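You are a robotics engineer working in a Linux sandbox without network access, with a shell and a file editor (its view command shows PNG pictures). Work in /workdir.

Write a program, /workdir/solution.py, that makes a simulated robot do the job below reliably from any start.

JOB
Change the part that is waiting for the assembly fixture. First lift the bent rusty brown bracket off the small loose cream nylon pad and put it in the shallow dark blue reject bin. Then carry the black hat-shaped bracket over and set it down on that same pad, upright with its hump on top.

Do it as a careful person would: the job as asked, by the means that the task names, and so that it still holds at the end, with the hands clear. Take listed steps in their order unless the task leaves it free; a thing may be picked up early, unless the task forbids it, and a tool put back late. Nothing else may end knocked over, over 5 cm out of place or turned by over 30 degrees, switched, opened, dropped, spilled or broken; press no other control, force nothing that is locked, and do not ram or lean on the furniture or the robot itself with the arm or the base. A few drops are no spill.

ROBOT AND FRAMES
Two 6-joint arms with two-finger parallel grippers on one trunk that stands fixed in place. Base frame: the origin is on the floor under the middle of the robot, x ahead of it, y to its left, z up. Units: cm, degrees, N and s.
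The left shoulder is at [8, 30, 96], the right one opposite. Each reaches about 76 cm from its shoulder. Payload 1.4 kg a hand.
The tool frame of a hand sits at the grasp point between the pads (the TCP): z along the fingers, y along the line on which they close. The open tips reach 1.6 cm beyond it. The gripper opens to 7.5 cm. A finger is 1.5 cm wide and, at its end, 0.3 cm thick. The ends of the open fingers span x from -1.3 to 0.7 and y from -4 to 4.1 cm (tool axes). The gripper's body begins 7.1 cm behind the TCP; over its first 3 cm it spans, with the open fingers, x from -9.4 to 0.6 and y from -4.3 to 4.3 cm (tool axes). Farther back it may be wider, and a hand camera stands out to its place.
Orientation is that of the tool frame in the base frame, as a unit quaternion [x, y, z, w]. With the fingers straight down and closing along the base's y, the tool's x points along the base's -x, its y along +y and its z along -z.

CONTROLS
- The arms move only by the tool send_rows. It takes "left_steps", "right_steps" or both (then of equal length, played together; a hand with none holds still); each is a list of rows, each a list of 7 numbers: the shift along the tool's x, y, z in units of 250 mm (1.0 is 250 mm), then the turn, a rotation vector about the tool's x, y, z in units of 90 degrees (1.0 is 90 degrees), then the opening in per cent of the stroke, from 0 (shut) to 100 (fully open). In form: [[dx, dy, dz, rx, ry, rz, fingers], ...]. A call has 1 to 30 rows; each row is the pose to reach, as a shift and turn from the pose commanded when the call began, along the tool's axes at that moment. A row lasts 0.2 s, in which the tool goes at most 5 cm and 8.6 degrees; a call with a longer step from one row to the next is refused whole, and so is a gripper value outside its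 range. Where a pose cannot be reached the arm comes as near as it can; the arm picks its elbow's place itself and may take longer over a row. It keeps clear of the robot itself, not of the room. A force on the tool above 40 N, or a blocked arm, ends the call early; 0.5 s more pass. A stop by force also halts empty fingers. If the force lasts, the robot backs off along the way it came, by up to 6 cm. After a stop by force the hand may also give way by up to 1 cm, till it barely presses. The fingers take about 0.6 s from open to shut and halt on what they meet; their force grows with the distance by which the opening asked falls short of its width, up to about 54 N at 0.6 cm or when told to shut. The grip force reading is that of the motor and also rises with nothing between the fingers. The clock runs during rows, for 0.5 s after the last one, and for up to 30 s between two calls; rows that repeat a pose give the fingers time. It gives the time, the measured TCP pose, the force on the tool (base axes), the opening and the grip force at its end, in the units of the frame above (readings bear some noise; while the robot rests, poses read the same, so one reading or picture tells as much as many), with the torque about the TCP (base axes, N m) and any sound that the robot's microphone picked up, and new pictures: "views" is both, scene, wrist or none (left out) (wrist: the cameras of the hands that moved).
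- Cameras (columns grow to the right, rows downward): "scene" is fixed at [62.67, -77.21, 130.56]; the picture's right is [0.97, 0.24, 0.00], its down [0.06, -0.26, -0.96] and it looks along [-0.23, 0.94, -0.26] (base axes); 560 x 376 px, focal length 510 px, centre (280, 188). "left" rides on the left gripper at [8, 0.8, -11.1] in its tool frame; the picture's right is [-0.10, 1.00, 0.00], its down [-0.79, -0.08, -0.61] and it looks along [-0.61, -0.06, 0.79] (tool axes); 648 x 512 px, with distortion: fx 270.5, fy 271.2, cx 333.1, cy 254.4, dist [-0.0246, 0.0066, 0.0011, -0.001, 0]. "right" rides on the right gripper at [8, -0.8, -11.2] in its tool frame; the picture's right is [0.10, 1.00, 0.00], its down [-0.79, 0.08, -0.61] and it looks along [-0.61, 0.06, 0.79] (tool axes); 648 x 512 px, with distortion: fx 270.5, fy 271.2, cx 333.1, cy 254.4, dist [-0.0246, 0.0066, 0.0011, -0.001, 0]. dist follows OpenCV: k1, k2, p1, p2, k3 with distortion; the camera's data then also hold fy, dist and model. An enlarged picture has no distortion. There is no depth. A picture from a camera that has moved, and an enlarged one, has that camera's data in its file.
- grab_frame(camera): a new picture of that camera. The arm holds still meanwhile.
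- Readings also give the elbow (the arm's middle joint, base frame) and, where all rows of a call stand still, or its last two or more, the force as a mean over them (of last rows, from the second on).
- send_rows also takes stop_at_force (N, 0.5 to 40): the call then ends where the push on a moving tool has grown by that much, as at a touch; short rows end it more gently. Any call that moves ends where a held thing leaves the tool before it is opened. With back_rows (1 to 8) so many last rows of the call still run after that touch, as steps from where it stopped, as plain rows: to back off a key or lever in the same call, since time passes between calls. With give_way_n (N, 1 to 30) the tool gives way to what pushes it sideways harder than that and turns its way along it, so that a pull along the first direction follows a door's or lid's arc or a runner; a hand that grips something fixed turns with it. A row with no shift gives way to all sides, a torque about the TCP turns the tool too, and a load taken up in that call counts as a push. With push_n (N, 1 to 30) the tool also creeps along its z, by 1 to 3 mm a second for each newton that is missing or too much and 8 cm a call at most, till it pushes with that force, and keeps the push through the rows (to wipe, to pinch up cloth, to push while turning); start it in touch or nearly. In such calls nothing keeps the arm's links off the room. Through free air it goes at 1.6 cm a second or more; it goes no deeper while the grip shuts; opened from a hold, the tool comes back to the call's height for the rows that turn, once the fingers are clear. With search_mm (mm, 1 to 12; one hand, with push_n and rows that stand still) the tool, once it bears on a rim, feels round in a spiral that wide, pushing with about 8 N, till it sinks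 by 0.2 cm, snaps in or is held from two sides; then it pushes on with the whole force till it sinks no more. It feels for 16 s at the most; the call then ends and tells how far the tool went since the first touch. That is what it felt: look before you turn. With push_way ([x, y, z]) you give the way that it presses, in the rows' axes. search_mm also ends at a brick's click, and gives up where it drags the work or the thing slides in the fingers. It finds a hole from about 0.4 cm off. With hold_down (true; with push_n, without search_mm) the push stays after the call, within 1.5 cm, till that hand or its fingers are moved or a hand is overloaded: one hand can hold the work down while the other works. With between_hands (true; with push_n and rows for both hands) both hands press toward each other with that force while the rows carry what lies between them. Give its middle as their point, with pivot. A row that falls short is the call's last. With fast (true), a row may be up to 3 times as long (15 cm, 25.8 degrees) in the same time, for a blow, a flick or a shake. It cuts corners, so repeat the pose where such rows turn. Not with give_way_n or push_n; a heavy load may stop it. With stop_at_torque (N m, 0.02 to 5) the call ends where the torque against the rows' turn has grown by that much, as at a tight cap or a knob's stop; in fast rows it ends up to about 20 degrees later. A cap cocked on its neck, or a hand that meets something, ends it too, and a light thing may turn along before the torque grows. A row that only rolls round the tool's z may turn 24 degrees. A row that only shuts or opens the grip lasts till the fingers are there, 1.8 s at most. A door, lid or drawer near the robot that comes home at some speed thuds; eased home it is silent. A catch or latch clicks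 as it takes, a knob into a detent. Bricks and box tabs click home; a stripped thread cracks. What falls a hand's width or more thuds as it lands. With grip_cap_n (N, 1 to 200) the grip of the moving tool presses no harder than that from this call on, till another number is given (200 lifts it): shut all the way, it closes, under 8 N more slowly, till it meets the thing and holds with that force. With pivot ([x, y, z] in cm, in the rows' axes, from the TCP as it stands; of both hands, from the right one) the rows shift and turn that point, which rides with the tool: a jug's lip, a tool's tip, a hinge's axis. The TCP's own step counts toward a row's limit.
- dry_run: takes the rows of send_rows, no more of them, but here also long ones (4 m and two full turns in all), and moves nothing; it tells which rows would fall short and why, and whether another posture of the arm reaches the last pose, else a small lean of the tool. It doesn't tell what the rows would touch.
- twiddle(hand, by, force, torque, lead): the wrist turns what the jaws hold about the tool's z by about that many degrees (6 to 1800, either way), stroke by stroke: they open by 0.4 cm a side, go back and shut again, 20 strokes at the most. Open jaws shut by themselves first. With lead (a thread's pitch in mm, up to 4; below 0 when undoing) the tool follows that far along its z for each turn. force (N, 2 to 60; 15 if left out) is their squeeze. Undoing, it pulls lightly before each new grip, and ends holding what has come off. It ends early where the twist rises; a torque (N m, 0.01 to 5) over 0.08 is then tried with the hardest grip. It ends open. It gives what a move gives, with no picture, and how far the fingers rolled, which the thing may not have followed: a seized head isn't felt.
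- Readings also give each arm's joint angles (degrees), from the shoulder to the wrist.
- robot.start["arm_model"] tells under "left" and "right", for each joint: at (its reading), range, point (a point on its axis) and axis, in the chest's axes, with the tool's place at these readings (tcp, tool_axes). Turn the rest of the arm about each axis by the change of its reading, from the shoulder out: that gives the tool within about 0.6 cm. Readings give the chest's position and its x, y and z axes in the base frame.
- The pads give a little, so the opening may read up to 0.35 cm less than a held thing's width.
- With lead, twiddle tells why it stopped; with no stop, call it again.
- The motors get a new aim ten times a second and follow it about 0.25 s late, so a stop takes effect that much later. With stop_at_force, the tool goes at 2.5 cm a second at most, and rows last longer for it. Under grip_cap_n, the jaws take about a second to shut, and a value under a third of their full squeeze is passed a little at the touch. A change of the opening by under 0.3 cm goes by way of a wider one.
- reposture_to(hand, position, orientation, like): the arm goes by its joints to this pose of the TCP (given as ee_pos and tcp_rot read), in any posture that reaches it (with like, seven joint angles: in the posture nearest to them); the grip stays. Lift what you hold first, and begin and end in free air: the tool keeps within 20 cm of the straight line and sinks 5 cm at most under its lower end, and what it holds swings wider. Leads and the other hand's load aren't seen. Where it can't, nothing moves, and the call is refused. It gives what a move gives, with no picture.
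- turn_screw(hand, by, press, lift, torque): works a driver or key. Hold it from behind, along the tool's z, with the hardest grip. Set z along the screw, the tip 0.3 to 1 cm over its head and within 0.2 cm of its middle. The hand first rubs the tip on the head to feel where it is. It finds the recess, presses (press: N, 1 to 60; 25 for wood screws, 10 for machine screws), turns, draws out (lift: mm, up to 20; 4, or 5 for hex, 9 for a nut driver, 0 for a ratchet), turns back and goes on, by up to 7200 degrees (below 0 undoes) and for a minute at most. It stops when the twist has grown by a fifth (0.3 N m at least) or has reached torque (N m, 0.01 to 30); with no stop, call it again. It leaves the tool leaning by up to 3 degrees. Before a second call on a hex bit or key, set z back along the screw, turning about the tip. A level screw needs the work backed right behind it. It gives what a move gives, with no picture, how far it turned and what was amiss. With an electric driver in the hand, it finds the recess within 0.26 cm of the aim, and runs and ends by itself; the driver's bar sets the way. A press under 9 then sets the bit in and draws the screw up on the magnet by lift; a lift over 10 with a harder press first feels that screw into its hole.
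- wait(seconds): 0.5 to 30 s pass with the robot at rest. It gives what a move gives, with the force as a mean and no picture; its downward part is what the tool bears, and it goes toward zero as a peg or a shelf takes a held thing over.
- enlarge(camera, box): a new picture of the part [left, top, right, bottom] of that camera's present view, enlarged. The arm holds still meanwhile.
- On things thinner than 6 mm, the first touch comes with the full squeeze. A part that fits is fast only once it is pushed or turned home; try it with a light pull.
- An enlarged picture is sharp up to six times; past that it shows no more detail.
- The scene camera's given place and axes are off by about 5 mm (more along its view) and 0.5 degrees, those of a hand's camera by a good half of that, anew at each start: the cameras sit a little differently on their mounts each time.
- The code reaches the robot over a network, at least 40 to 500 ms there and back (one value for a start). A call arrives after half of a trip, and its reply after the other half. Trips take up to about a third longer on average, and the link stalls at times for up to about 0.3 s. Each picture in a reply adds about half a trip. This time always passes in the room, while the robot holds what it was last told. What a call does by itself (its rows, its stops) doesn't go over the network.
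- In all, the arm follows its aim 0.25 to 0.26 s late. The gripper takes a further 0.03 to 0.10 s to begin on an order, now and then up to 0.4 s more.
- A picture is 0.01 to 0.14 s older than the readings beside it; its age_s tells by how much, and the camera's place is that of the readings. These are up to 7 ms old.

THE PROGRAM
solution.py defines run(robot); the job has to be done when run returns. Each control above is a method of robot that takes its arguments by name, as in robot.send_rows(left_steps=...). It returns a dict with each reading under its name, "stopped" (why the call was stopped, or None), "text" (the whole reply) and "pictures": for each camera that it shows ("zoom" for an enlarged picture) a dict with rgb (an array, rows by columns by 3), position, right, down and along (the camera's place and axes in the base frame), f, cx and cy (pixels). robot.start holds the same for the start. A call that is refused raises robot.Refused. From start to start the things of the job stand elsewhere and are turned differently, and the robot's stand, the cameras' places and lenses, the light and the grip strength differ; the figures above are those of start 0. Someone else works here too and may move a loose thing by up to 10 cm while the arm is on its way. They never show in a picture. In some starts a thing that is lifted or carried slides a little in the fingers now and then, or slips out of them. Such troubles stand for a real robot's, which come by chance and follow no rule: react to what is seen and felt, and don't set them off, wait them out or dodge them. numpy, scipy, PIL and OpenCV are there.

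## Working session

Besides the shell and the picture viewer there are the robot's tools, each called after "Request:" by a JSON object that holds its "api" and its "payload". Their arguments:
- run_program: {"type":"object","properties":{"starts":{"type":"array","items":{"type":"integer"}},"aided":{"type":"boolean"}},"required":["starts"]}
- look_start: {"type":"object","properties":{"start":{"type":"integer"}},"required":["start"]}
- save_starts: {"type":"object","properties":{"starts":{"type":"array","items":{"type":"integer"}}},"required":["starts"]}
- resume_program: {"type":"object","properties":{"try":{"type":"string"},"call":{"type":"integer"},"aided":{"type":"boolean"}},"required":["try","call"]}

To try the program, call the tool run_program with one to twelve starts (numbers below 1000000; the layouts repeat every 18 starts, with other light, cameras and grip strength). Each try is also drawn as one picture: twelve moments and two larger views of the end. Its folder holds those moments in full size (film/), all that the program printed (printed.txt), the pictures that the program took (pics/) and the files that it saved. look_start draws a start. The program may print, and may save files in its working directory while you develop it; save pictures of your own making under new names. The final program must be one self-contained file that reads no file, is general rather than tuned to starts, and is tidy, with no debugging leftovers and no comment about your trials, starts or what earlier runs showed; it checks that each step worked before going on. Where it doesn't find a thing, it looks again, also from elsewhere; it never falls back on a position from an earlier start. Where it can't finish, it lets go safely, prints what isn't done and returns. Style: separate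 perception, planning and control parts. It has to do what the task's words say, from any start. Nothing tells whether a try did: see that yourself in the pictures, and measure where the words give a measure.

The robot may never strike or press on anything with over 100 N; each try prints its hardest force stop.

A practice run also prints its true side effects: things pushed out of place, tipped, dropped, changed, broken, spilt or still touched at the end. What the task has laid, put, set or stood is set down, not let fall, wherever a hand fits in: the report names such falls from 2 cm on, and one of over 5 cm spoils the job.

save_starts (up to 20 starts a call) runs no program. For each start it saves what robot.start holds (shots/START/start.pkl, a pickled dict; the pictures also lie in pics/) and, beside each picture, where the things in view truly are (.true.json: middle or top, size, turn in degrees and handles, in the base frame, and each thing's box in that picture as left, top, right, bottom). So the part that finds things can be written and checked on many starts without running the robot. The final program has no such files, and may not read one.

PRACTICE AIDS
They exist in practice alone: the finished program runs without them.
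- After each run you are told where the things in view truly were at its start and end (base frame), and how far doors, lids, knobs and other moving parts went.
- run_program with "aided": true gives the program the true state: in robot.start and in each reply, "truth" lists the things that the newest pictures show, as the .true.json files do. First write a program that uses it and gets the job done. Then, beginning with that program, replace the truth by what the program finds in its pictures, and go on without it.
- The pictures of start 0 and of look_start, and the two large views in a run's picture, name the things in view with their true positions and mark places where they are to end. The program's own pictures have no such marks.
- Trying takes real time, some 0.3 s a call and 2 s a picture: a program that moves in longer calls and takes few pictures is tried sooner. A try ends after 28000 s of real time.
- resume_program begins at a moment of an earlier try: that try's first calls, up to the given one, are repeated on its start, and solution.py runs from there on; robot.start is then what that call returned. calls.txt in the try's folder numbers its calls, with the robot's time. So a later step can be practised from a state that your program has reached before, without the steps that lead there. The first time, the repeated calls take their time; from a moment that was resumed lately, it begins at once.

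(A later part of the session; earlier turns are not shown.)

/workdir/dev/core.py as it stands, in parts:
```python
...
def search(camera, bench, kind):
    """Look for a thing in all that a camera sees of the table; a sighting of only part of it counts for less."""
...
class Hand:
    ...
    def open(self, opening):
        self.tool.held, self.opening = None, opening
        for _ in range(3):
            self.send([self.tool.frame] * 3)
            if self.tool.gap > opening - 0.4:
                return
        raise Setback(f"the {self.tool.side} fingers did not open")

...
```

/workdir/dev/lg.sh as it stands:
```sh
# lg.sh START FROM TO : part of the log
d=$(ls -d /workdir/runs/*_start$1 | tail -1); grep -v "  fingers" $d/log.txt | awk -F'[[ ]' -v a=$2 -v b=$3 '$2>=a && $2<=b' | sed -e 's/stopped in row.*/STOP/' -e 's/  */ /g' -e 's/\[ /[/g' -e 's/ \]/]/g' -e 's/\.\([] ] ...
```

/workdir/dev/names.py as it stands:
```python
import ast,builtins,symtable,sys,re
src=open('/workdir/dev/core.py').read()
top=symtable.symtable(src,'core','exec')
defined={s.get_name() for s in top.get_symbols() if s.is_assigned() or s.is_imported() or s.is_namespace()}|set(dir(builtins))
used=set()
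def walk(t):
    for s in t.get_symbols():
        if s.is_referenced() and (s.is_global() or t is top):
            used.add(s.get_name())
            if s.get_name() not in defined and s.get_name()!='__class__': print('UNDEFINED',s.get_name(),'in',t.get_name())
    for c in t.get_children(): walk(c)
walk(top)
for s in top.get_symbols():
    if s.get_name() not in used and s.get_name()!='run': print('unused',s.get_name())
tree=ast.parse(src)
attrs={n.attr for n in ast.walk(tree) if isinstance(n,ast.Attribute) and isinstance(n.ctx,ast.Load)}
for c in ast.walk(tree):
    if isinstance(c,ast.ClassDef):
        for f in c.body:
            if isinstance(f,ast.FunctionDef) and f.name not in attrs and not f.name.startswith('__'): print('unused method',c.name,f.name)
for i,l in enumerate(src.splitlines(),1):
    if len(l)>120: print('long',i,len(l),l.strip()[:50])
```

```bash
cd /workdir; sh dev/lg.sh 199 10 90 | cut -c1-110
```

```text
[11 10s] identify hat [58.5 1.4 90.1] y170 t1 s0.85 v1.00 
[11 10s] GRASP rusty left [58 12.4 93.5] h-1 r-11 l28 op6.4 c0.3 sp2.7 rm3.3
[12 20s] mv l 22 [58 13.4 105] h-3 r-13 l37 err [-0.1 0.3 0.7] 1 gap 6.4 F [-0 1 -0] 
[13 22s] mv l 6 [58 13.4 98.4] h-1 r-11 l29 err [0.2 -0.2 0.2] 1 gap 6.4 F [4 -1 2] 
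[14 22s] track rusty [58.1 12.7 92] y-89 t13 s0.76 v1.00 d[-0.3 0.5 0.1] [-2 0 2]
[14 22s] align l same drift [0.3 -0.8 -0.1] twist [-1 0 3]
[14 22s] GRASP rusty left [58 12.4 93.5] h-1 r-11 l28 op6.4 c0.3 sp3.5 rm3.3
[15 25s] mv l 5 [58 13.2 97.4] h-1 r-11 l28 err [-0.2 -0.2 -1.1] 2 gap 6.4 F [8 -3 3] 
[16 25s] track rusty [58.5 12.4 92] y-91 t11 s0.84 v0.99 d[0.1 0.2 0.1] [-0 0 0]
[16 25s] align l same drift [0.3 -1 -0.2] twist [-1 0 3]
[17 27s] mv l 3 [58 12.9 95.9] h-1 r-11 l28 err [-0.1 -0 -0.3] 0 gap 6.4 F [8 -2 1] 
[18 29s] mv l 7 [58 12.4 93.5] h-1 r-11 l28 err [0.1 0.1 0.4] 0 gap 6.4 F [7 -2 2] 
[19 30s] mv l 2 [58 12.5 93.6] h-1 r-11 l28 err [-0 0.1 -0.2] 0 gap 6.4 F [7 -2 2] 
[20 30s] track rusty [58.4 11.9 91.9] y-91 t11 s0.92 v0.85 d[-0 -0.2 0] [-0 0 -0]
[20 30s] align l same drift [0.3 -0.8 -0.2] twist [-2 -0 3]
[21 33s] mv l 5 [58 12.7 93.4] h-0 r-11 l28 err [-0 -0.1 -0] 0 gap 4.84 F [1 1 0] 
[22 35s] mv l 9 [58 12.6 98.4] h-0 r-11 l29 err [-0.3 0.2 0.4] 0 gap 4.84 F [-12 3 -6] 
[23 35s] hold [0.04 -0.04 -0.03] [-0 0 0] s0.95 gap 4.84 tip [-0.04 -0.12 -0.21]
[23 35s] GOAL reject bin [51.7 51.2 92.9] h89 r-1 l29 [51.7 51.5 91.5] y-1 t0 c1.5 sp2.7 rm3.3
[24 38s] SETBACK the rusty has left the fingers
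[24 38s] mv l 9 [57.8 12.8 111.9] h-4 r-16 l47 err [-0 0.1 -4.1] 7 gap 0.0 F [7 -2 5] STOP
[25 38s] track reject bin [49.2 44.5 92.8] y161 t1 s0.83 v1.00 d[-0 0.1 -2.2] [-0 -1 -0]
[26 40s] mv l 3 [57.8 12.8 107.8] h-3 r-14 l40 err [-0 0 -0.1] 0 gap 6.4 F [1 1 2] 
[27 42s] mv l 5 [54.6 13.7 107.7] h9 r-12 l34 err [0.4 -0.1 -0.9] 1 gap 6.4 F [12 -3 6] 
[28 43s] mv l 3 [54.6 13.7 105] h10 r-10 l29 err [-0.4 0.2 1] 1 gap 6.4 F [6 -2 6] 
[30 43s] identify rusty [60.4 0.9 92.1] y160 t8 s0.65 v0.95 
[31 51s] mv l 20 [24.5 30 105.9] h0 r-0 l13 err [0.3 -0.1 -0.1] 1 gap 6.4 F [1 -1 -0] 
[32 52s] mv l 2 [24.5 30 105] h-0 r0 l12 err [-0.3 -0.1 0.1] 0 gap 6.4 F [1 -1 3] 
[34 52s] identify rusty [60.5 2.9 90.4] y159 t10 s0.60 v0.81 
[35 52s] identify rusty [60.2 -0.5 91.2] y-22 t177 s0.59 v0.86 
[36 52s] identify rusty [46.2 49.1 92.8] y2 t94 s0.05 v0.44 
[37 64s] mv l 23 [53.4 4.7 105.1] h-0 r-12 l33 err [0 0.3 0.5] 1 gap 6.4 F [-8 5 -5] 
[39 64s] identify rusty [60.2 0.9 92.5] y160 t9 s0.80 v0.99 
[39 64s] GRASP rusty left [59.5 1.2 92.3] h-20 r0 l40 op6.4 c0.0 sp2.0 rm0.4
[40 70s] mv l 9 [59.5 1.2 105.6] h-20 r-2 l52 err [-0.2 0.3 -0.3] 2 gap 6.4 F [-7 4 -4] 
[41 72s] mv l 6 [59.5 1.2 97.3] h-20 r-0 l42 err [0.3 -0.3 0.7] 2 gap 6.4 F [3 -2 3] 
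[42 72s] track rusty [60 5.4 92.4] y176 t18 s0.19 v0.81 d[-0.1 4.5 1.2] [15 -10 17]
[42 72s] SETBACK the rusty is not where it was
[43 76s] mv l 11 [60 0.9 104] h-20 r-1 l50 err [0.1 -0.1 -1.7] 2 gap 6.4 F [8 -4 2] 
[44 76s] track reject bin [50.6 39.9 94.6] y157 t1 s0.55 v1.00 d[1.3 -4.5 -0.4] [-0 -1 -4]
[44 76s] identify reject bin [50.6 40 94.6] y157 t1 s0.55 v1.00 
[45 78s] mv l 3 [60 0.8 102.3] h-20 r-1 l48 err [0 0 -0] 0 gap 6.4 F [1 -0 0] 
[46 79s] mv l 3 [60.1 0.8 105] h-21 r-1 l52 err [-0.1 0 -0.1] 0 gap 6.4 F [4 -2 -1] 
[47 82s] mv l 9 [53.1 4.7 105] h-0 r-12 l33 err [0.2 -0.2 0.2] 2 gap 6.4 F [4 -3 2] 
[49 82s] identify rusty [62.8 7 91.2] y-33 t1 s0.67 v1.00 
[50 90s] mv l 23 [24.5 30 105.2] h-0 r-0 l12 err [-0.1 0.3 0.3] 1 gap 6.4 F [3 -0 3] 
[52 90s] identify rusty [62.7 6.6 90.2] y-33 t1 s0.84 v0.75 
[53 99s] mv l 22 [55.4 10 105.5] h6 r-12 l33 err [-0.4 -0.1 0.2] 1 gap 6.4 F [-8 3 -6] 
[54 100s] mv l 2 [55.4 10 105] h6 r-11 l32 err [-0.1 -0.1 0.1] 1 gap 6.4 F [2 -0 2] 
[56 100s] identify rusty [62.7 6.9 91.2] y-33 t0 s0.75 v1.00 
[56 100s] GRASP rusty left [62.1 7.3 92.3] h-33 r0 l44 op6.4 c0.0 sp3.4 rm0.5
[57 107s] mv l 13 [62.1 7.3 105.1] h-33 r2 l52 err [-0.4 -0.1 0] 2 gap 6.4 F [-1 1 1] 
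[58 109s] mv l 6 [62.1 7.3 97.3] h-33 r0 l44 err [0.1 0 -0.4] 0 gap 6.4 F [3 -0 1] 
[59 109s] track rusty [62.7 7.1 91.2] y-33 t1 s0.98 v0.79 d[0 0.2 0.1] [0 -1 0]
[59 109s] align l same drift [0.3 -1 -0.2] twist [-1 1 3]
[59 109s] GRASP rusty left [62.1 7.3 92.3] h-33 r0 l40 op6.4 c0.0 sp2.3 rm0.5
[60 111s] mv l 3 [62.1 7.3 96.3] h-33 r0 l40 err [0.2 0 0.4] 1 gap 6.4 F [-13 5 -4] 
[61 113s] mv l 7 [62.1 7.3 94.7] h-33 r-0 l40 err [-0.1 0.2 -0.9] 1 gap 6.4 F [-10 4 -3] 
[62 114s] mv l 3 [62.1 7.3 94.5] h-33 r-0 l40 err [0.1 -0 -0] 0 gap 6.4 F [-12 4 -3] 
[63 114s] track rusty [62.6 6.6 91.2] y-33 t0 s0.98 v0.81 d[-0.1 -0.3 -0] [-0 -0 -0]
[63 114s] align l same drift [0.4 -0.7 -0.2] twist [-1 1 3]
[64 116s] mv l 3 [62.1 7.3 94.7] h-33 r-0 l40 err [-0.2 0.1 -0.6] 1 gap 6.4 F [15 -3 2] 
[65 117s] mv l 3 [62.1 7.3 94.6] h-33 r0 l40 err [0.1 0 -0.1] 0 gap 6.4 F [1 -1 -1] 
[66 119s] mv l 7 [62.1 7.3 92.3] h-33 r0 l40 err [-0 0 0.3] 0 gap 6.4 F [7 -1 1] 
[67 120s] mv l 2 [62.1 7.3 92.4] h-33 r0 l40 err [-0 -0 0.1] 0 gap 6.4 F [5 -1 1] 
[68 120s] track rusty [62.8 6.8 91.2] y-33 t0 s0.98 v0.74 d[0.1 -0 0] [-0 -0 -0]
[68 120s] align l same drift [0.4 -0.7 -0.2] twist [-1 1 3]
[69 123s] mv l 5 [62.1 7.3 92.4] h-32 r-0 l40 err [-0.1 -0 -0] 0 gap 4.34 F [5 -1 1] 
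[70 125s] mv l 9 [62 7.2 97.4] h-33 r0 l41 err [-0.1 0 -0.1] 0 gap 4.34 F [5 -2 0] 
[71 125s] hold [0.13 -0.01 -0.11] [1 1 0] s0.89 gap 4.34 tip [-0.04 0.01 -0.35]
[71 125s] GOAL reject bin [51.2 43.9 92.7] h68 r0 l40 [51.4 44.5 91.5] y67 t0 c1.7 sp6.7 rm3.4
[72 128s] SETBACK the rusty has left the fingers
[72 128s] mv l 10 [62 7.3 111.7] h-32 r3 l59 err [-0.2 -0 -1.9] 3 gap 0.0 F [3 -1 2] STOP
[73 128s] track reject bin [49.3 44.1 92.9] y161 t1 s0.82 v1.00 d[-1.3 4.2 -2.1] [-0 -1 4]
[74 130s] mv l 3 [61.7 7.2 109.8] h-32 r3 l56 err [0.1 -0 -0.4] 0 gap 6.4 F [-5 1 -3] 
[75 132s] mv l 6 [55.1 9.8 109.5] h-22 r0 l42 err [0.3 0 -0.4] 0 gap 6.4 F [-4 2 -5] 
[76 134s] mv l 4 [55.1 9.8 105] h-22 r0 l35 err [-0.2 0.1 1] 1 gap 6.4 F [-11 4 -7] 
[78 134s] identify rusty [63.3 2.3 91.2] y-79 t171 s0.78 v0.90 
[79 142s] mv l 22 [24.5 30 105.9] h-0 r-0 l12 err [0.3 -0 0.1] 1 gap 6.4 F [4 -2 4] 
[80 144s] mv l 2 [24.5 30 105] h0 r0 l12 err [-0.3 -0 0] 1 gap 6.4 F [1 -2 1] 
[80 144s] END
```

View /workdir/runs/016_start199/film.png

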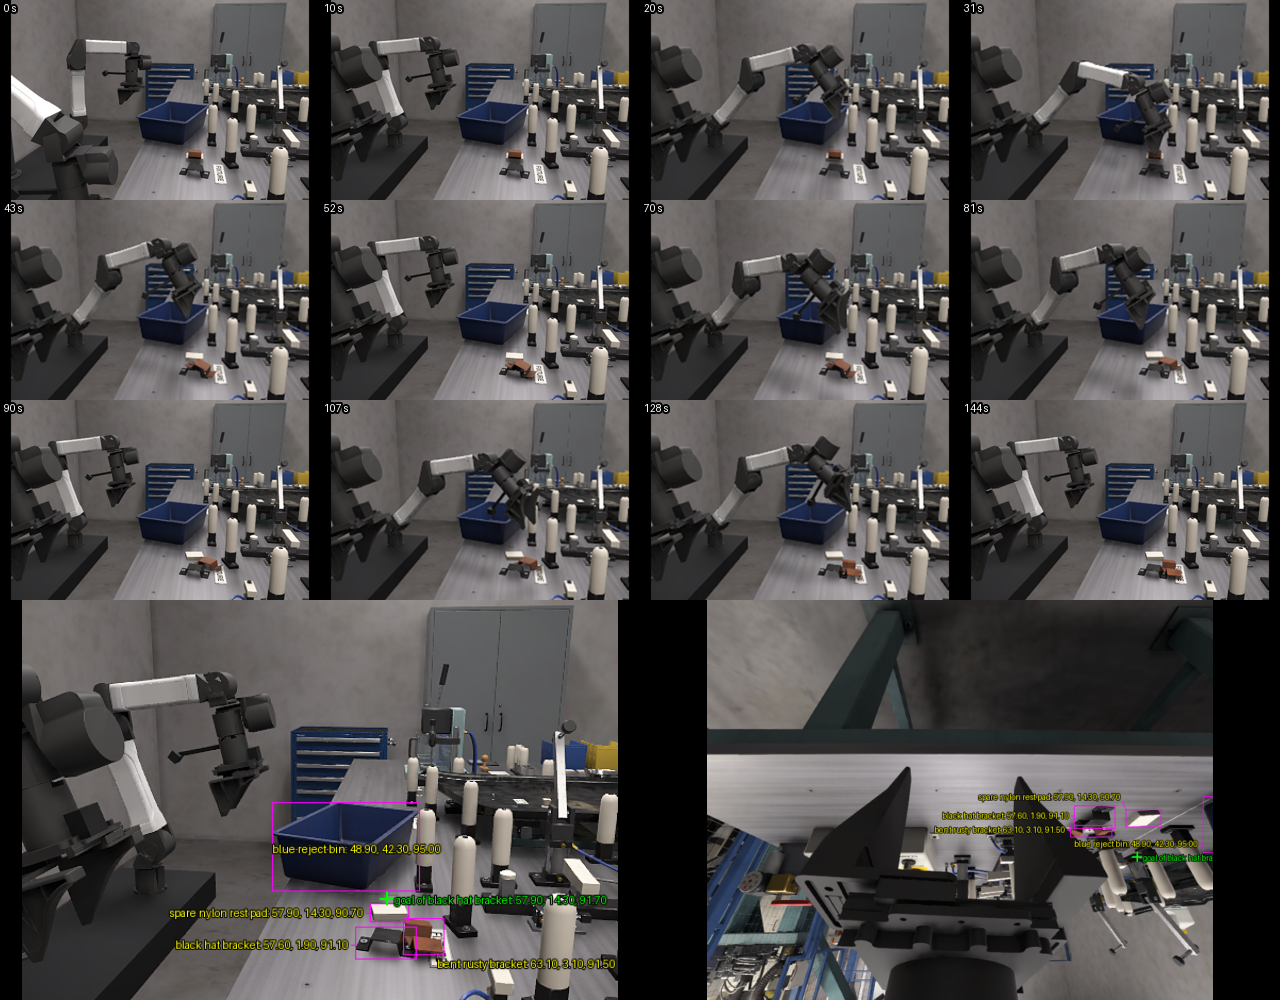

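```bash
cd /workdir; sh dev/lg.sh 206 1 330 | grep -E "SETBACK|SLIDE|GRASP|gap 0\.|hold" | uniq | awk '{ if ($0 ~ /GRASP/) { g=$0 } else { if (g) print g; g=""; print } }' | cut -c1-105
```

```text
[24 46s] GRASP rusty left [57 -1.2 92.5] h1 r8 l51 op7.5 c2.0 sp2.4 rm1.1
[35 67s] SETBACK the rusty has left the fingers
[35 67s] mv l 9 [56.8 -1.1 97.8] h1 r8 l52 err [0.2 -0.2 0.3] 1 gap 0.0 F [-3 1 -2] STOP
[36 70s] mv l 11 [57 -1.3 104] h1 r4 l58 err [0.1 -0.1 -0.8] 1 gap 0.0 F [-2 2 -2] 
[45 90s] GRASP rusty left [56.4 0.6 93.5] h2 r-12 l39 op6.4 c0.3 sp2.2 rm2.3
[56 108s] hold [0.04 -0.02 -0.05] [-0 -0 -0] s0.90 gap 4.83 tip [-0.02 -0.05 -0.21]
[58 116s] SETBACK the rusty has left the fingers
[58 116s] mv l 23 [50.1 23.6 106.4] h-75 r9 l32 err [1.6 -5.8 0.5] 21 gap 0.0 F [-2 0 -2] STOP
[68 135s] GRASP rusty left [52.1 18.8 93] h-55 r0 l32 op6.4 c0.3 sp4.7 rm1.3
[79 154s] SETBACK the rusty has left the fingers
[79 154s] mv l 9 [52.1 18.8 98.2] h-55 r0 l31 err [-0.1 -0.1 -2.7] 0 gap 0.0 F [1 -1 1] STOP
[80 158s] mv l 15 [52 18.7 104] h-55 r2 l34 err [0 -0 -0.8] 1 gap 0.0 F [-3 1 -3] 
[106 219s] GRASP rusty left [53.1 19.7 93] h-57 r0 l40 op6.4 c0.3 sp7.0 rm1.4
[117 237s] hold [0.02 -0.01 -0.02] [-1 -0 -1] s0.90 gap 4.75 tip [-0.01 0.01 -0.05]
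[118 240s] SETBACK the rusty has left the fingers
[118 240s] mv l 7 [52.8 19.6 106.5] h-58 r1 l42 err [-0.2 0 -1.6] 2 gap 0.0 F [-7 -0 -4] STOP
[140 290s] GRASP rusty left [52.6 20 93] h-60 r0 l40 op6.4 c0.3 sp7.3 rm1.9
[151 308s] hold [0.03 -0.01 -0.03] [-1 0 -1] s0.91 gap 4.83 tip [-0 0.04 -0.19]
[154 315s] SETBACK the rusty has left the fingers
[154 315s] mv l 2 [50 20.5 106.4] h-76 r10 l34 err [-0.3 0.3 0] 1 gap 0.0 F [1 -0 1] STOP
[165 339s] GRASP rusty left [51 22.9 93.1] h-59 r0 l20 op6.4 c0.3 sp3.5 rm1.7
[172 353s] SETBACK the rusty has left the fingers
[172 353s] mv l 9 [51 23 98.1] h-59 r0 l21 err [0 0.2 0.1] 0 gap 0.0 F [5 -1 2] STOP
[173 356s] mv l 10 [51 23.2 104] h-58 r7 l26 err [0.1 -0.1 -0.5] 1 gap 0.0 F [2 0 -1] 
[187 387s] GRASP rusty left [50.7 23.2 93.1] h-61 r0 l20 op6.4 c0.3 sp3.8 rm2.0
[200 408s] hold [0.03 -0.01 -0.02] [0 -0 -0] s0.90 gap 4.64 tip [-0 -0.3 0.16]
[203 413s] hold [-0.05 -0 0.05] [0 1 -0] s0.84 gap 4.6 tip [-0 -0.37 0.19]
[207 425s] SETBACK the rusty has left the fingers
[207 425s] mv l 15 [50 24 95.7] h-74 r1 l33 err [0.2 0 2.5] 3 gap 0.0 F [7 1 3] STOP
[208 428s] mv l 11 [50.1 24 104] h-74 r11 l38 err [-0 -0.1 -0.5] 1 gap 0.0 F [6 0 1] 
[221 457s] GRASP rusty left [51.3 22.5 93.1] h-52 r0 l20 op6.4 c0.3 sp3.0 rm1.2
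[231 474s] hold [0.01 -0.01 -0.06] [1 -0 1] s0.87 gap 4.75 tip [0 -0.4 -0.11]
[234 479s] hold [-0.04 -0 0.05] [0 1 0] s0.85 gap 4.75 tip [-0 -0.46 -0.08]
[239 492s] hold [0.04 0 -0.02] [-0 -1 0] s0.87 gap 4.75 tip [0 -0.42 -0.08]
[249 520s] GRASP hat right [50 -16.5 92.3] h-55 r0 l40 op6.4 c0.0 sp4.0 rm3.9
[260 538s] hold [-0.11 0.01 -0.03] [-0 0 -0] s0.86 gap 4.33 tip [-0.02 0.01 -0.28]
[264 548s] SLIDE [0.23 -0.01 0.39] [0 -0 -0] s0.79 gap 4.29 tip [0.05 0 0.16]
[269 558s] hold [0.01 -0.01 -0.03] [1 0 -0] s0.92 gap 4.29 tip [0.02 -0.01 0.15]
[277 570s] GRASP hat right [57.3 -0.7 94] h20 r-4 l48 op6.4 c0.0 sp3.2 rm3.7
[283 582s] SETBACK the hat has left the fingers
[283 582s] mv r 9 [57.5 -0.7 99] h20 r-5 l48 err [0.2 0 0.6] 2 gap 0.0 F [3 2 1] STOP
[284 585s] mv r 9 [57.6 -0.7 104] h20 r-4 l52 err [0 -0 -0.6] 1 gap 0.0 F [5 3 1] 
[294 603s] GRASP hat right [58 -1.9 93.9] h21 r-5 l46 op6.4 c0.0 sp3.8 rm3.9
[310 629s] hold [-0.1 0.01 -0.01] [0 0 1] s0.85 gap 4.33 tip [-0.08 -0.02 -0.57]
[313 633s] SLIDE [0.42 -0.02 0.29] [0 8 0] s0.89 gap 4.33 tip [0.03 0 -0.06]
[318 644s] hold [0.01 0.01 -0.02] [-0 0 -0] s0.88 gap 4.33 tip [0.05 -0.01 -0.06]
```

```bash
cd /workdir; sh dev/lg.sh 206 226 296 | grep -v "GOAL" | cut -c1-105
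```

```text
[226 467s] mv l 7 [51.3 22.5 93.1] h-52 r-0 l20 err [0.1 0 0.3] 0 gap 6.38 F [6 -1 1] 
[227 468s] mv l 2 [51.3 22.5 93.1] h-52 r-0 l20 err [-0 0.1 -0] 0 gap 6.38 F [5 -0 2] 
[228 468s] track rusty [51.4 22.1 91.4] y-143 t0 s0.89 v0.84 d[-0.1 -0.1 -0.1] [-0 0 -0]
[228 468s] align l same drift [-1.2 0.1 0.2] twist [-2 -3 4]
[229 471s] mv l 5 [51.4 22.7 93.2] h-52 r0 l20 err [-0.1 -0 -0.1] 0 gap 4.75 F [-2 0 -0] 
[230 474s] mv l 9 [51.4 22.7 98.1] h-52 r2 l22 err [-0.2 -0 -0.7] 1 gap 4.75 F [-0 0 -2] 
[231 474s] hold [0.01 -0.01 -0.06] [1 -0 1] s0.87 gap 4.75 tip [0 -0.4 -0.11]
[232 477s] mv l 6 [51.2 22.7 106.1] h-51 r9 l30 err [-0.2 0 0.2] 0 gap 4.75 F [-4 0 -4] 
[233 479s] mv l 7 [50.1 23.6 106.1] h-73 r14 l26 err [0 -0.1 -0.1] 2 gap 4.75 F [1 0 -0] 
[234 479s] hold [-0.04 -0 0.05] [0 1 0] s0.85 gap 4.75 tip [-0 -0.46 -0.08]
[234 479s] track reject bin [50.3 29.4 95.2] y176 t3 s0.88 v0.33 d[-0.1 1.7 0.2] [-0 3 -1]
[234 479s] align l same drift [-1.6 -1.7 -0] twist [-6 -3 4]
[235 483s] mv l 9 [49.8 21 106.4] h-72 r14 l40 err [-0.3 0.1 0.6] 1 gap 4.75 F [4 -0 1] 
[236 488s] mv l 19 [49.8 21 100.4] h-73 r6 l36 err [0.2 -0 0.5] 1 gap 4.75 F [-3 0 0] 
[237 488s] track reject bin [50.4 27.8 95.5] y177 t0 s0.72 v1.00 d[-0 0 0.5] [0 0 -0]
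[238 492s] mv l 16 [49.8 21 95.4] h-73 r1 l33 err [0 0.1 0] 0 gap 4.75 F [-6 0 -2] 
[239 492s] hold [0.04 0 -0.02] [-0 -1 0] s0.87 gap 4.75 tip [0 -0.42 -0.08]
[240 496s] mv l 8 [49.8 21 92.8] h-73 r0 l32 err [0.2 -0 0.5] 1 gap 4.56 F [0 0 -0] STOP
[241 498s] mv l 3 [50.1 20.9 93.3] h-74 r1 l32 err [-0.1 -0 0.1] 0 gap 6.04 F [-4 -0 -2] 
[242 503s] mv l 20 [49.9 20.9 105.4] h-73 r13 l39 err [0.3 -0.2 -0.6] 1 gap 6.04 F [-2 0 -2] 
[243 503s] track rusty [51.3 20.1 91] y-163 t4 s0.83 v0.94 d[1.1 -0.1 -0.4] [1 -4 2]
[244 505s] mv l 3 [50.2 20.8 107] h-73 r16 l40 err [-0.2 -0.1 0.2] 0 gap 6.04 F [9 -0 5] 
[245 511s] mv l 23 [24.5 30 107] h-0 r0 l17 err [0.3 0.2 0.1] 8 gap 6.04 F [2 -0 2] 
[246 513s] mv l 5 [24.5 30 105] h-0 r0 l12 err [-0.3 -0.2 0] 1 gap 6.04 F [-3 0 -0] 
[246 513s] GRASP hat right [50 -16.5 92.3] h-55 r-0 l40 op6.4 c0.0 sp4.0 rm3.9
[247 518s] mv r 19 [50 -16.5 104.9] h-55 r7 l42 err [-0.1 -0.2 0.1] 0 gap 6.38 F [-10 -6 -7] 
[248 520s] mv r 6 [50 -16.5 97.3] h-55 r-0 l40 err [0.1 -0.1 -0.6] 1 gap 6.38 F [7 5 2] 
[249 520s] track hat [50.4 -17.8 90.7] y124 t3 s0.99 v1.00 d[-0 -0.7 -0.4] [2 1 -1]
[249 520s] align r same drift [-0.2 1 0.3] twist [-1 -3 -1]
[249 520s] GRASP hat right [50 -16.5 92.3] h-55 r0 l40 op6.4 c0.0 sp4.0 rm3.9
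[250 523s] mv r 5 [50 -16.5 96.3] h-55 r-0 l40 err [-0 0.1 0.1] 0 gap 6.38 F [4 3 1] 
[251 525s] mv r 6 [50 -16.5 94.7] h-55 r-0 l40 err [-0 0.1 -0] 0 gap 6.38 F [6 4 2] 
[252 525s] track hat [50.5 -17.1 91.1] y125 t0 s0.99 v1.00 d[0.1 -0 0] [-0 -0 0]
[252 525s] align r same drift [-0.2 1 0.3] twist [-0 -3 -1]
[253 528s] mv r 7 [50 -16.5 92.3] h-55 r-0 l40 err [-0 -0.1 0.3] 0 gap 6.38 F [4 3 0] 
[254 530s] mv r 2 [50 -16.5 92.3] h-55 r0 l40 err [0.1 -0.1 0.2] 0 gap 6.38 F [1 2 0] 
[255 531s] mv r 2 [50 -16.5 92.3] h-55 r0 l40 err [0 -0.1 0.1] 0 gap 6.38 F [2 1 1] 
[256 532s] mv r 2 [50 -16.5 92.3] h-55 r0 l40 err [0 0 0.1] 0 gap 6.38 F [1 1 2] 
[257 532s] track hat [50.3 -16.9 91] y125 t0 s0.94 v1.00 d[-0 0.2 -0.1] [-0 -0 0]
[257 532s] align r same drift [-0.2 0.8 0.4] twist [-0 -3 -1]
[258 535s] mv r 5 [50.1 -16.5 92.4] h-55 r0 l40 err [-0.1 -0.2 0.1] 1 gap 4.33 F [-1 -1 1] 
[259 538s] mv r 9 [50 -16.7 97.5] h-55 r0 l40 err [-0.2 -0.1 -0.2] 0 gap 4.33 F [-6 -3 -4] 
[260 538s] hold [-0.11 0.01 -0.03] [-0 0 -0] s0.86 gap 4.33 tip [-0.02 0.01 -0.28]
[261 540s] mv r 3 [49.9 -16.7 100.8] h-55 r0 l40 err [0.1 -0 -0.2] 0 gap 4.33 F [-10 -6 -7] 
[262 546s] mv r 25 [57.4 -0.6 100.8] h33 r-0 l45 err [-0.1 -0.3 -0] 4 gap 4.29 F [7 3 4] 
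[263 548s] mv r 3 [57.4 -0.6 98.8] h33 r-0 l43 err [-0.1 0.4 -1.4] 1 gap 4.29 F [11 6 3] 
[264 548s] SLIDE [0.23 -0.01 0.39] [0 -0 -0] s0.79 gap 4.29 tip [0.05 0 0.16]
[264 548s] track pad [58.7 0.9 90.5] y3 t5 s0.79 v0.48 d[0.8 1.3 -0.2] [3 4 2]
[264 548s] align r same drift [-1.4 -0 0.6] twist [7 -2 -3]
[265 552s] mv r 8 [57.3 -0.6 99.3] h21 r1 l45 err [0 -0 1.4] 3 gap 4.29 F [-8 -4 -3] 
[266 553s] mv r 4 [57.3 -0.6 99.6] h21 r1 l47 err [0 -0.1 -0.4] 1 gap 4.29 F [2 2 1] 
[267 556s] mv r 9 [57.3 -0.6 96.3] h20 r1 l43 err [0.1 -0 0.7] 1 gap 4.29 F [7 5 2] 
[268 558s] mv r 3 [57.3 -0.6 96.4] h20 r1 l43 err [0 0 -0.1] 0 gap 4.29 F [-7 -5 -4] 
[269 558s] hold [0.01 -0.01 -0.03] [1 0 -0] s0.92 gap 4.29 tip [0.02 -0.01 0.15]
[269 558s] track pad [56.9 -0.8 91.5] y-1 t6 s0.82 v0.52 d[-1 -0.4 0.8] [-2 -5 -2]
[270 560s] mv r 4 [57.3 -0.6 95.5] h21 r2 l42 err [0.1 0.2 -0.2] 0 gap 4.29 F [6 4 2] 
[271 562s] mv r 5 [57.3 -0.6 94] h21 r2 l41 err [0.1 0.2 1.2] 1 gap 4.29 F [6 3 2] STOP
[272 563s] mv r 5 [57.3 -0.6 94] h21 r2 l41 err [-0 0.1 1.2] 1 gap 4.29 F [-6 -4 -3] STOP
[273 565s] mv r 3 [57.3 -0.5 95.2] h21 r2 l42 err [0.3 0.1 0.3] 1 gap 5.81 F [3 2 3] 
[274 567s] mv r 9 [57.6 -0.4 100.5] h21 r3 l48 err [0.1 -0.1 -1.4] 1 gap 5.81 F [0 -0 -1] 
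[275 567s] track hat [58.1 -0.4 93.4] y-160 t6 s0.98 v1.00 d[0.2 -0.2 0.9] [-3 -5 -1]
[275 567s] GRASP hat right [57.3 -0.7 94] h20 r-4 l48 op6.4 c0.0 sp3.4 rm3.7
[276 570s] mv r 3 [57.1 -0.3 99.1] h20 r-4 l48 err [0.2 -0.1 0.3] 1 gap 6.38 F [12 6 3] 
[277 570s] track hat [58 -0.2 93.3] y-159 t6 s0.98 v1.00 d[-0.1 0.2 0.4] [-0 0 1]
[277 570s] align r same drift [-1.4 -0.3 0.2] twist [7 -3 -2]
[277 570s] GRASP hat right [57.3 -0.7 94] h20 r-4 l48 op6.4 c0.0 sp3.2 rm3.7
[278 573s] mv r 8 [57.2 -0.5 96.4] h20 r-4 l48 err [0.1 0.1 0.2] 0 gap 6.38 F [9 5 2] 
[279 573s] track hat [57.9 -0.3 92.9] y-159 t6 s0.91 v1.00 d[-0.2 0.1 -0] [0 -0 0]
[279 573s] align r same drift [-1.1 -0.4 0.2] twist [8 -3 -2]
[280 577s] mv r 8 [57.3 -0.7 94] h20 r-4 l48 err [0.2 0 0] 0 gap 6.38 F [6 4 1] 
[281 577s] track hat [57.9 -0.4 92.9] y-160 t6 s0.80 v1.00 d[-0.1 0 -0] [0 -0 0]
[281 577s] align r same drift [-1 -0.4 0.2] twist [8 -3 -2]
[282 580s] mv r 5 [57.5 -0.7 93.9] h20 r-5 l48 err [-0 0 0] 0 gap 4.33 F [4 2 -0] 
[283 582s] SETBACK the hat has left the fingers
[283 582s] mv r 9 [57.5 -0.7 99] h20 r-5 l48 err [0.2 0 0.6] 2 gap 0.0 F [3 2 1] STOP
[284 585s] mv r 9 [57.6 -0.7 104] h20 r-4 l52 err [0 -0 -0.6] 1 gap 0.0 F [5 3 1] 
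[285 585s] track reject bin [50.3 27.8 95.5] y177 t0 s0.80 v1.00 d[-0.1 0 0.5] [0 0 -0]
[286 588s] mv r 3 [57.6 -0.7 103.4] h20 r-4 l52 err [-0 0 0] 0 gap 6.42 F [3 2 0] 
[287 589s] mv r 2 [57.6 -0.7 105] h20 r-4 l54 err [-0.1 0 -0.5] 1 gap 6.42 F [-2 -2 -4] 
[288 592s] mv r 10 [51.4 -4.4 105] h2 r12 l33 err [0.2 0 0.3] 4 gap 6.42 F [6 4 4] 
[289 594s] mv r 3 [51.4 -4.4 105] h2 r12 l33 err [-0.2 -0.2 1.1] 2 gap 6.42 F [2 2 0] 
[291 594s] identify hat [58.8 -1.7 93.4] y21 t5 s0.94 v1.00 
[291 594s] GRASP hat right [58 -1.9 93.9] h21 r-5 l50 op6.4 c0.0 sp3.7 rm2.9
[292 600s] mv r 10 [57.8 -1.5 106] h21 r-4 l57 err [0 -0.4 0.2] 4 gap 6.42 F [5 2 3] 
[293 603s] mv r 6 [57.8 -1.5 98.9] h21 r-5 l50 err [0.1 0.2 0.3] 0 gap 6.42 F [0 -0 2] 
[294 603s] track hat [58.2 -0.8 92.8] y20 t6 s0.97 v1.00 d[-0.6 0.9 -0] [1 -1 -1]
[294 603s] align r same drift [-0.3 -1.2 0.2] twist [7 -2 -3]
[294 603s] GRASP hat right [58 -1.9 93.9] h21 r-5 l46 op6.4 c0.0 sp3.8 rm3.9
[295 606s] mv r 5 [57.9 -1.6 97.9] h21 r-5 l46 err [0.3 -0.1 -0.3] 1 gap 6.42 F [-7 -4 -2] 
[296 608s] mv r 5 [58 -1.7 96.3] h21 r-5 l46 err [-0.1 0 -0.6] 1 gap 6.42 F [5 3 3] 
```

```bash
cd /workdir; for s in 4 11 215 198; do echo == $s; sh dev/lg.sh $s 1 400 | grep -E "SETBACK|SLIDE|GRASP|gap 0\..*STOP|GOAL" | awk '{ if ($0 ~ /GRASP/) { if (o) print o; o=""; g=$0 } else if ($0 ~ /GOAL/) { if (g) print g; g=""; o=$0 } else { if (g) print g; g=""; if (o) print o; o=""; print } } END {print o}' | grep -v "has left" | cut -c1-75; done
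```

```text
== 4
[21 36s] GRASP rusty left [56.3 -6.1 93.7] h-1 r-12 l41 op6.4 c0.3 sp2.6 rm
[38 58s] mv l 9 [56.3 -5.9 98.8] h-1 r-13 l43 err [0.1 0 -1.5] 2 gap 0.0 F 
[48 76s] GRASP rusty left [55.5 -6.1 93.7] h-0 r-12 l42 op6.4 c0.3 sp2.7 rm
[56 89s] mv l 9 [56.1 -5.8 98.7] h-0 r-12 l43 err [-0.1 0.1 -1.1] 1 gap 0.0
[66 108s] GRASP rusty left [55.4 -6 93.6] h0 r-11 l43 op6.4 c0.3 sp2.7 rm3.
[71 115s] SETBACK the left hand has met something
[82 146s] GRASP rusty right [57 -6.5 93.6] h0 r-11 l39 op6.4 c0.3 sp2.3 rm2
[94 163s] mv r 9 [57.1 -6.5 98.5] h-1 r-10 l42 err [0.1 0.1 -0.8] 1 gap 0.0
[104 185s] GRASP rusty right [55 -8.4 93.1] h-9 r6 l30 op7.5 c2.0 sp2.5 rm2
[114 198s] GOAL None [45.1 -3.5 93] h-17 r10 l24 [46 -2.6 92.3] y-103 t16 c
[118 204s] SLIDE [0.22 -0.08 0.38] [5 1 -3] s0.90 gap 6.35 tip [0.57 -0.34 
[118 204s] GOAL None [45.1 -3.6 93.4] h-17 r15 l25 [46 -2.6 92.3] y-103 t16
[132 232s] GRASP rusty left [45.8 -0.2 92.8] h-12 r-0 l24 op6.4 c0.3 sp2.8 
[147 253s] GOAL reject bin [43.6 23.8 93.6] h-13 r-0 l12 [43.6 23.7 91.9] y
[162 286s] GRASP hat right [50.7 -32.1 92.3] h-68 r0 l40 op6.4 c0.0 sp4.7 r
[175 309s] GOAL pad [56.3 -7.1 93.6] h35 r0 l40 [57 -6.6 92.5] y-145 t0 c0.
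[179 315s] SETBACK the right hand has met something
[188 327s] GOAL pad [56.4 -6.4 93.6] h12 r0 l40 [57.2 -6.3 92.5] y-168 t0 c
[199 343s] GRASP hat right [56.1 -6.5 92.6] h11 r-0 l43 op6.4 c0.0 sp6.1 rm
[214 362s] GOAL pad [56 -7.1 93.8] h21 r-0 l54 [57 -6.8 92.5] y-160 t0 c2.2
== 11
[17 25s] GRASP rusty left [57.2 0.7 93.4] h0 r-10 l39 op6.4 c0.3 sp2.0 rm4.
[28 41s] GOAL reject bin [46.4 27 93.3] h-68 r-0 l28 [46.6 26.6 91.9] y-158
[29 43s] mv l 7 [57 0.9 106.3] h-2 r-16 l50 err [-0.1 -0.1 0] 0 gap 0.0 F [
[41 73s] GRASP rusty right [57.9 -1.4 93.3] h12 r17 l36 op6.4 c0.3 sp3.2 rm
[42 75s] SETBACK the right hand has met something
[81 183s] GRASP rusty right [57.6 -1.6 93.3] h11 r18 l36 op6.4 c0.3 sp3.3 r
[89 196s] SLIDE [0.17 -0.02 0.41] [1 -0 0] s0.88 gap 4.48 tip [-0.01 -0.14 
[93 202s] GOAL None [46.3 0.1 93.3] h15 r0 l36 [46.9 0.2 91.2] y-75 t0 c2.2
[105 229s] GRASP rusty left [47.1 1.1 92.4] h-75 r0 l28 op6.4 c0.0 sp2.5 rm
[118 247s] SLIDE [0.11 0.01 -0.33] [-0 0 -0] s0.98 gap 4.34 tip [-0.29 -0.0
[121 253s] GOAL reject bin [47 31.2 92.4] h-69 r-0 l28 [47.2 30.8 91.5] y-6
[137 290s] GRASP hat right [47.6 -14.4 92.6] h28 r0 l44 op6.4 c0.3 sp11.3 r
[150 310s] GOAL pad [57.3 -0.5 93.9] h51 r0 l45 [57.9 0.2 92.5] y140 t0 c0.
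== 215
[15 25s] GRASP rusty right [67.2 -17 93.3] h-0 r-11 l48 op6.4 c0.3 sp2.3 rm
[31 43s] GOAL None [52.8 -11.2 93.2] h-15 r-1 l36 [53.5 -11.4 91.6] y-105 t
[43 70s] GRASP rusty left [52.2 -10.9 92.6] h-18 r0 l48 op6.4 c0.3 sp2.5 rm
[55 87s] mv l 9 [52.2 -10.8 97.5] h-18 r0 l48 err [0.1 -0 1.4] 2 gap 0.0 F 
[65 104s] GRASP rusty left [51.8 -10.4 92.6] h-21 r0 l44 op6.4 c0.3 sp1.6 r
[85 130s] GOAL reject bin [54.7 20.4 93.8] h-1 r0 l20 [54.8 20.3 92.3] y-92
[97 159s] GRASP hat right [59.7 -31.4 92.2] h-67 r-0 l44 op6.4 c0.0 sp1.5 r
[108 175s] mv r 9 [59.9 -31.4 97.4] h-67 r4 l46 err [0.1 0 -1.2] 1 gap 0.0 
[119 194s] GRASP hat right [60.1 -32 92.2] h-64 r-0 l44 op6.4 c0.0 sp1.9 rm
[142 223s] GOAL pad [67.2 -17.7 94] h20 r0 l41 [68 -17.4 92.5] y-160 t0 c1.
[145 227s] SLIDE [0.21 0 0.22] [0 4 -0] s0.95 gap 4.29 tip [0.23 0.01 0.22]

== 198
[16 29s] GRASP rusty left [58.6 15 93.5] h-0 r-11 l28 op6.4 c0.3 sp4.4 rm3.
[23 43s] mv l 9 [58.6 15.1 98.5] h-0 r-11 l28 err [0 -0 1] 1 gap 0.0 F [0 -
[33 64s] GRASP rusty left [57.9 13 93.4] h-40 r17 l24 op6.4 c0.3 sp4.1 rm3.
[43 81s] GOAL reject bin [50.7 53.1 92.9] h83 r0 l25 [50.8 53.4 91.5] y-7 t
[48 95s] SLIDE [0.22 0.03 0.43] [4 -1 -1] s0.80 gap 4.62 tip [0.04 -0.16 0.
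[48 95s] GOAL reject bin [50 53.4 93.4] h84 r4 l24 [49.9 53.6 91.5] y-7 t0 
[65 135s] GRASP hat left [54.3 -9.7 92.6] h-26 r0 l44 op6.4 c0.3 sp2.4 rm3.
[83 167s] GOAL pad [58.5 14.9 94.2] h-42 r-0 l44 [59 14.5 92.5] y48 t0 c0.9
```

```bash
cd /workdir; cat > dev/holds.py <<'E'
import glob,re,sys,collections
st=collections.defaultdict(lambda:[0,0,0])
for d in sorted(glob.glob('runs/*/log.txt')):
    if int(d.split('/')[1][:3])<int(sys.argv[1]): continue
    cur=None; out=[]; prev=7.5
    for l in open(d):
        m=re.search(r' mv . (\d+) .*gap ([\d.]+)',l)
        if m:
            g=float(m[2])
            if cur is None and m[1]=='5' and prev-g>0.5 and g>3.5 and abs(g-6.4)>0.04 and 'err [ 0' in l+'err [ 0':
                cur='width' if g<4.4 else 'wall' if g<5.5 else 'span'; st[cur][0]+=1; out.append(cur); g0=g
            elif cur and g<1: st[cur][2]+=1; out[-1]+='!'; cur=None
            elif cur and g>prev+0.5: cur=None
            prev=g
        m=re.search(r'SLIDE \[(.*?)\]',l)
        if m and cur:
            v=sum(float(x)**2 for x in m[1].split())**.5
            if v>.25: st[cur][1]+=1; out[-1]+=f'~{v:.1f}'
    if any(c in ''.join(out) for c in '~!'): print(d.split('/')[1],' '.join(out))
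print(dict(st))
E
python3 dev/holds.py 0
```

```text
015_start11 wall! wall~0.4 width~0.3 wall
015_start4 wall! wall! wall! span~0.4 wall width width
016_start198 wall! wall~0.5 wall
016_start199 wall! width!
016_start201 wall wall wall~0.3
016_start203 span width~0.8
016_start204 wall~0.4 width
016_start206 span! wall! wall! wall! wall! wall! wall! wall width~0.5 width! width~0.5
016_start215 wall wall! wall width! width~0.3
{'span': [5, 1, 1], 'width': [20, 5, 3], 'wall': [35, 4, 13]}
```

```bash
cd /workdir; sh dev/lg.sh 203 22 52 | cut -c1-115; sh dev/lg.sh 203 80 94 | cut -c1-115; cat dev/build.sh
```

```text
[22 33s] track rusty [53.3 -6.5 91.8] y-90 t10 s0.88 v0.87 d[-0.1 0.2 -0] [-0 0 0]
[22 33s] align r same drift [0.2 0.6 0.3] twist [-2 -2 -7]
[23 35s] mv r 5 [53.1 -8 92.6] h0 r9 l28 err [0.2 0.1 -0] 0 gap 6.51 F [-4 -3 0] 
[24 38s] mv r 9 [53.2 -7.9 97.6] h0 r9 l29 err [-0.4 -0.2 -0.5] 1 gap 6.51 F [-2 -3 -2] 
[25 38s] hold [-0.09 -0.02 -0] [0 -0 1] s0.90 gap 6.51 tip [0.62 0.03 -1.08]
[25 38s] GOAL reject bin [46.5 8.5 94] h8 r0 l40 [46.8 9.5 93.2] y-87 t22 c6.7 sp3.2 rm1.2
[26 40s] mv r 7 [52.8 -8.1 107] h1 r12 l35 err [0.1 0 -1.2] 2 gap 6.51 F [6 2 1] 
[27 43s] mv r 12 [46.5 8.5 107] h9 r6 l49 err [-0.3 -0.3 1] 1 gap 6.51 F [1 -1 -0] 
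[28 44s] mv r 2 [46.5 8.5 107] h9 r6 l49 err [0 0 0] 0 gap 6.51 F [1 1 1] 
[29 44s] hold [-0 0 -0.01] [-0 -0 -0] s0.86 gap 6.51 tip [0.61 0.02 -1.1]
[29 44s] track reject bin [46.2 18.2 96.4] y4 t4 s0.90 v0.42 d[-1.6 1 1.4] [-1 4 -4]
[29 44s] align r SLID drift [0.2 0.6 -1.3] twist [-3 -6 -7]
[29 44s] GOAL reject bin [44.1 9.7 94] h4 r0 l40 [44.4 10.7 93.2] y-90 t22 c7.6 sp1.0 rm1.0
[30 47s] mv r 9 [44.1 9.7 107] h5 r11 l53 err [0.4 0.2 0] 1 gap 6.51 F [-3 -5 -4] 
[31 51s] mv r 17 [44.1 9.7 101] h5 r6 l46 err [-0 0.2 0.4] 1 gap 6.51 F [1 0 0] 
[32 51s] track reject bin [47.7 17.4 95.1] y7 t1 s0.68 v1.00 d[-0 0.2 0.1] [-0 -1 -0]
[32 51s] identify reject bin [47.7 17.5 95.1] y7 t1 s0.68 v1.00 
[33 56s] mv r 16 [44.1 9.7 96] h4 r1 l42 err [-0 0.1 -0.3] 0 gap 6.51 F [-2 -2 -2] 
[34 57s] mv r 7 [44.1 9.7 93.4] h4 r0 l40 err [-0.1 0.1 1.9] 1 gap 6.51 F [4 5 2] STOP
[35 58s] mv r 7 [44.1 9.7 93.4] h4 r0 l40 err [-0 0.1 1.1] 1 gap 6.51 F [2 3 0] STOP
[36 60s] mv r 3 [44 9.8 94.5] h4 r0 l41 err [0.2 0.2 0] 1 gap 7.49 F [2 5 2] 
[37 64s] mv r 20 [44.2 10 106.5] h5 r11 l53 err [0.1 -0.2 -0.2] 0 gap 7.49 F [-1 -2 -3] 
[38 64s] track rusty [45.5 11 90] y-91 t8 s0.99 v0.19 d[1.1 0.3 -1.5] [8 3 -3]
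[39 71s] mv r 26 [24.5 -30 106.3] h0 r0 l22 err [0.5 -0 0.1] 5 gap 7.49 F [1 1 2] 
[40 72s] mv r 3 [24.5 -30 105] h-0 r0 l19 err [-0.4 -0.1 0.2] 1 gap 7.49 F [-2 2 -2] 
[41 76s] mv l 17 [44.4 10.7 105.4] h-27 r-0 l20 err [-0 0.3 0.2] 1 gap 7.49 F [-5 3 -4] 
[42 76s] track rusty [43.6 9.6 91.7] y-101 t2 s0.83 v1.01 d[-0.7 -1.1 0.2] [-2 -1 -12]
[43 81s] mv l 17 [24.5 30 105.6] h-0 r-0 l12 err [0.5 0 -0] 1 gap 7.49 F [2 -1 2] 
[44 82s] mv l 2 [24.5 30 105] h-0 r0 l12 err [-0.2 0.1 -0] 1 gap 7.49 F [3 -1 4] 
[44 82s] GRASP hat right [42.6 -17.4 92.3] h84 r0 l40 op6.4 c0.0 sp5.2 rm3.9
[45 88s] mv r 25 [42.6 -17.4 105.2] h84 r-3 l41 err [-0.1 -0.2 -0.3] 7 gap 6.4 F [-9 -1 -6] 
[46 89s] ODD {'right hand out of reach, approached as far as the arm can': 'row 3 (row 3: joint 4 at its end (1 is 
[46 89s] mv r 7 [42.6 -17.4 97.3] h84 r0 l40 err [-0.1 0.2 7.3] 5 gap 6.4 F [-1 0 0] 
[46 89s] SETBACK the right hand did not get through (it fell short)
[47 89s] track reject bin [47.8 17.1 95.3] y7 t1 s0.79 v1.00 d[0.1 -0.1 0.3] [-0 -1 -0]
[48 91s] mv r 3 [42.6 -17.2 104.5] h83 r-4 l39 err [0 -0 -0] 0 gap 6.4 F [-1 1 0] 
[49 97s] mv r 27 [42.7 -16.7 105] h-10 r1 l14 err [-0 0.1 0] 10 gap 6.4 F [-3 -1 -2] 
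[50 98s] ODD {'right hand out of reach, approached as far as the arm can': 'row 2 (row 2: joint 4 at its end (1 is 
[50 98s] mv r 4 [42.7 -16.7 105] h-10 r1 l14 err [-0.1 -0.1 -0.1] 8 gap 6.4 F [-6 -2 -3] 
[52 98s] identify hat [43.5 -16.1 89.6] y83 t5 s0.81 v1.00 
[52 98s] GRASP hat right [42.7 -16 92.6] h-7 r0 l44 op6.4 c0.3 sp8.4 rm3.3
[80 145s] hold [-0 0 0.01] [-0 -0 0] s0.76 gap 4.34 tip [-0.2 -0 -0.4]
[80 145s] track pad [54.5 -7 90.6] y-1 t2 s0.94 v1.00 d[1.1 -0.2 -0.1] [1 -1 -1]
[80 145s] align r same drift [0.8 1.1 0.5] twist [-0 -1 -8]
[80 145s] GOAL pad [52.8 -7.3 93.7] h36 r-0 l40 [53.4 -6.9 92.5] y36 t0 c0.3 sp10.2 rm3.1
[81 147s] mv r 4 [52.8 -7.3 98.7] h36 r-0 l40 err [0 0.3 0.2] 0 gap 4.34 F [2 1 1] 
[82 150s] mv r 10 [52.8 -7.3 95.7] h36 r-0 l40 err [0.1 -0 0.2] 0 gap 4.34 F [0 0 1] 
[83 150s] SLIDE [0.63 -0 0.42] [-0 11 -0] s0.82 gap 4.34 tip [-0.05 -0 0.32]
[83 150s] track pad [53.6 -7 90.7] y0 t0 s0.79 v0.57 d[0.2 -0.2 -0] [0 -0 0]
[84 153s] mv r 7 [52.6 -7.4 95.5] h36 r-0 l52 err [0.4 0.1 -1.2] 2 gap 4.34 F [6 3 -1] 
[85 154s] mv r 4 [52.7 -7.4 95.2] h36 r-0 l52 err [-0.1 -0.1 -0.2] 0 gap 4.34 F [2 -0 -1] 
[86 156s] mv r 2 [52.6 -7.4 95.4] h36 r0 l52 err [-0.1 0.1 -0.2] 0 gap 4.34 F [-2 -0 -4] 
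[87 157s] mv r 2 [52.6 -7.4 95.4] h36 r-0 l52 err [-0.1 -0.1 -0.2] 0 gap 4.34 F [0 1 -3] 
[88 158s] mv r 4 [52.6 -7.4 94] h36 r-0 l52 err [0.2 0 0.9] 1 gap 4.34 F [-4 -1 -2] 
[89 160s] mv r 4 [52.6 -7.4 94] h36 r-0 l52 err [0.1 0 0.7] 1 gap 4.34 F [-1 0 2] 
[90 161s] mv r 3 [52.7 -7.4 94.7] h36 r-0 l53 err [0 0 0] 0 gap 5.84 F [-2 -1 0] 
[91 164s] mv r 9 [52.8 -7.4 99.8] h36 r-0 l53 err [0.2 -0 -1] 0 gap 5.84 F [-0 -0 -3] 
[92 164s] track hat [53.2 -7.9 92.4] y48 t1 s0.96 v0.98 d[-0.3 -1.1 -0.1] [-1 1 12]
[93 166s] mv r 5 [52.7 -7.5 105] h36 r-0 l53 err [0.2 0.3 0.2] 0 gap 5.84 F [-4 -2 -5] 
[94 171s] mv r 22 [24.5 -30 105] h0 r-0 l12 err [0.2 -0.1 0.4] 1 gap 5.84 F [1 1 1] 
[94 171s] END
cd /workdir; cat dev/p[1-9]_*.py > dev/core.py
if [ "$1" = final ]; then cp dev/core.py solution.py; else cat dev/core.py dev/hooks.py > solution.py; fi
python3 dev/names.py; python3 -c "import solution"; rm -rf __pycache__
```

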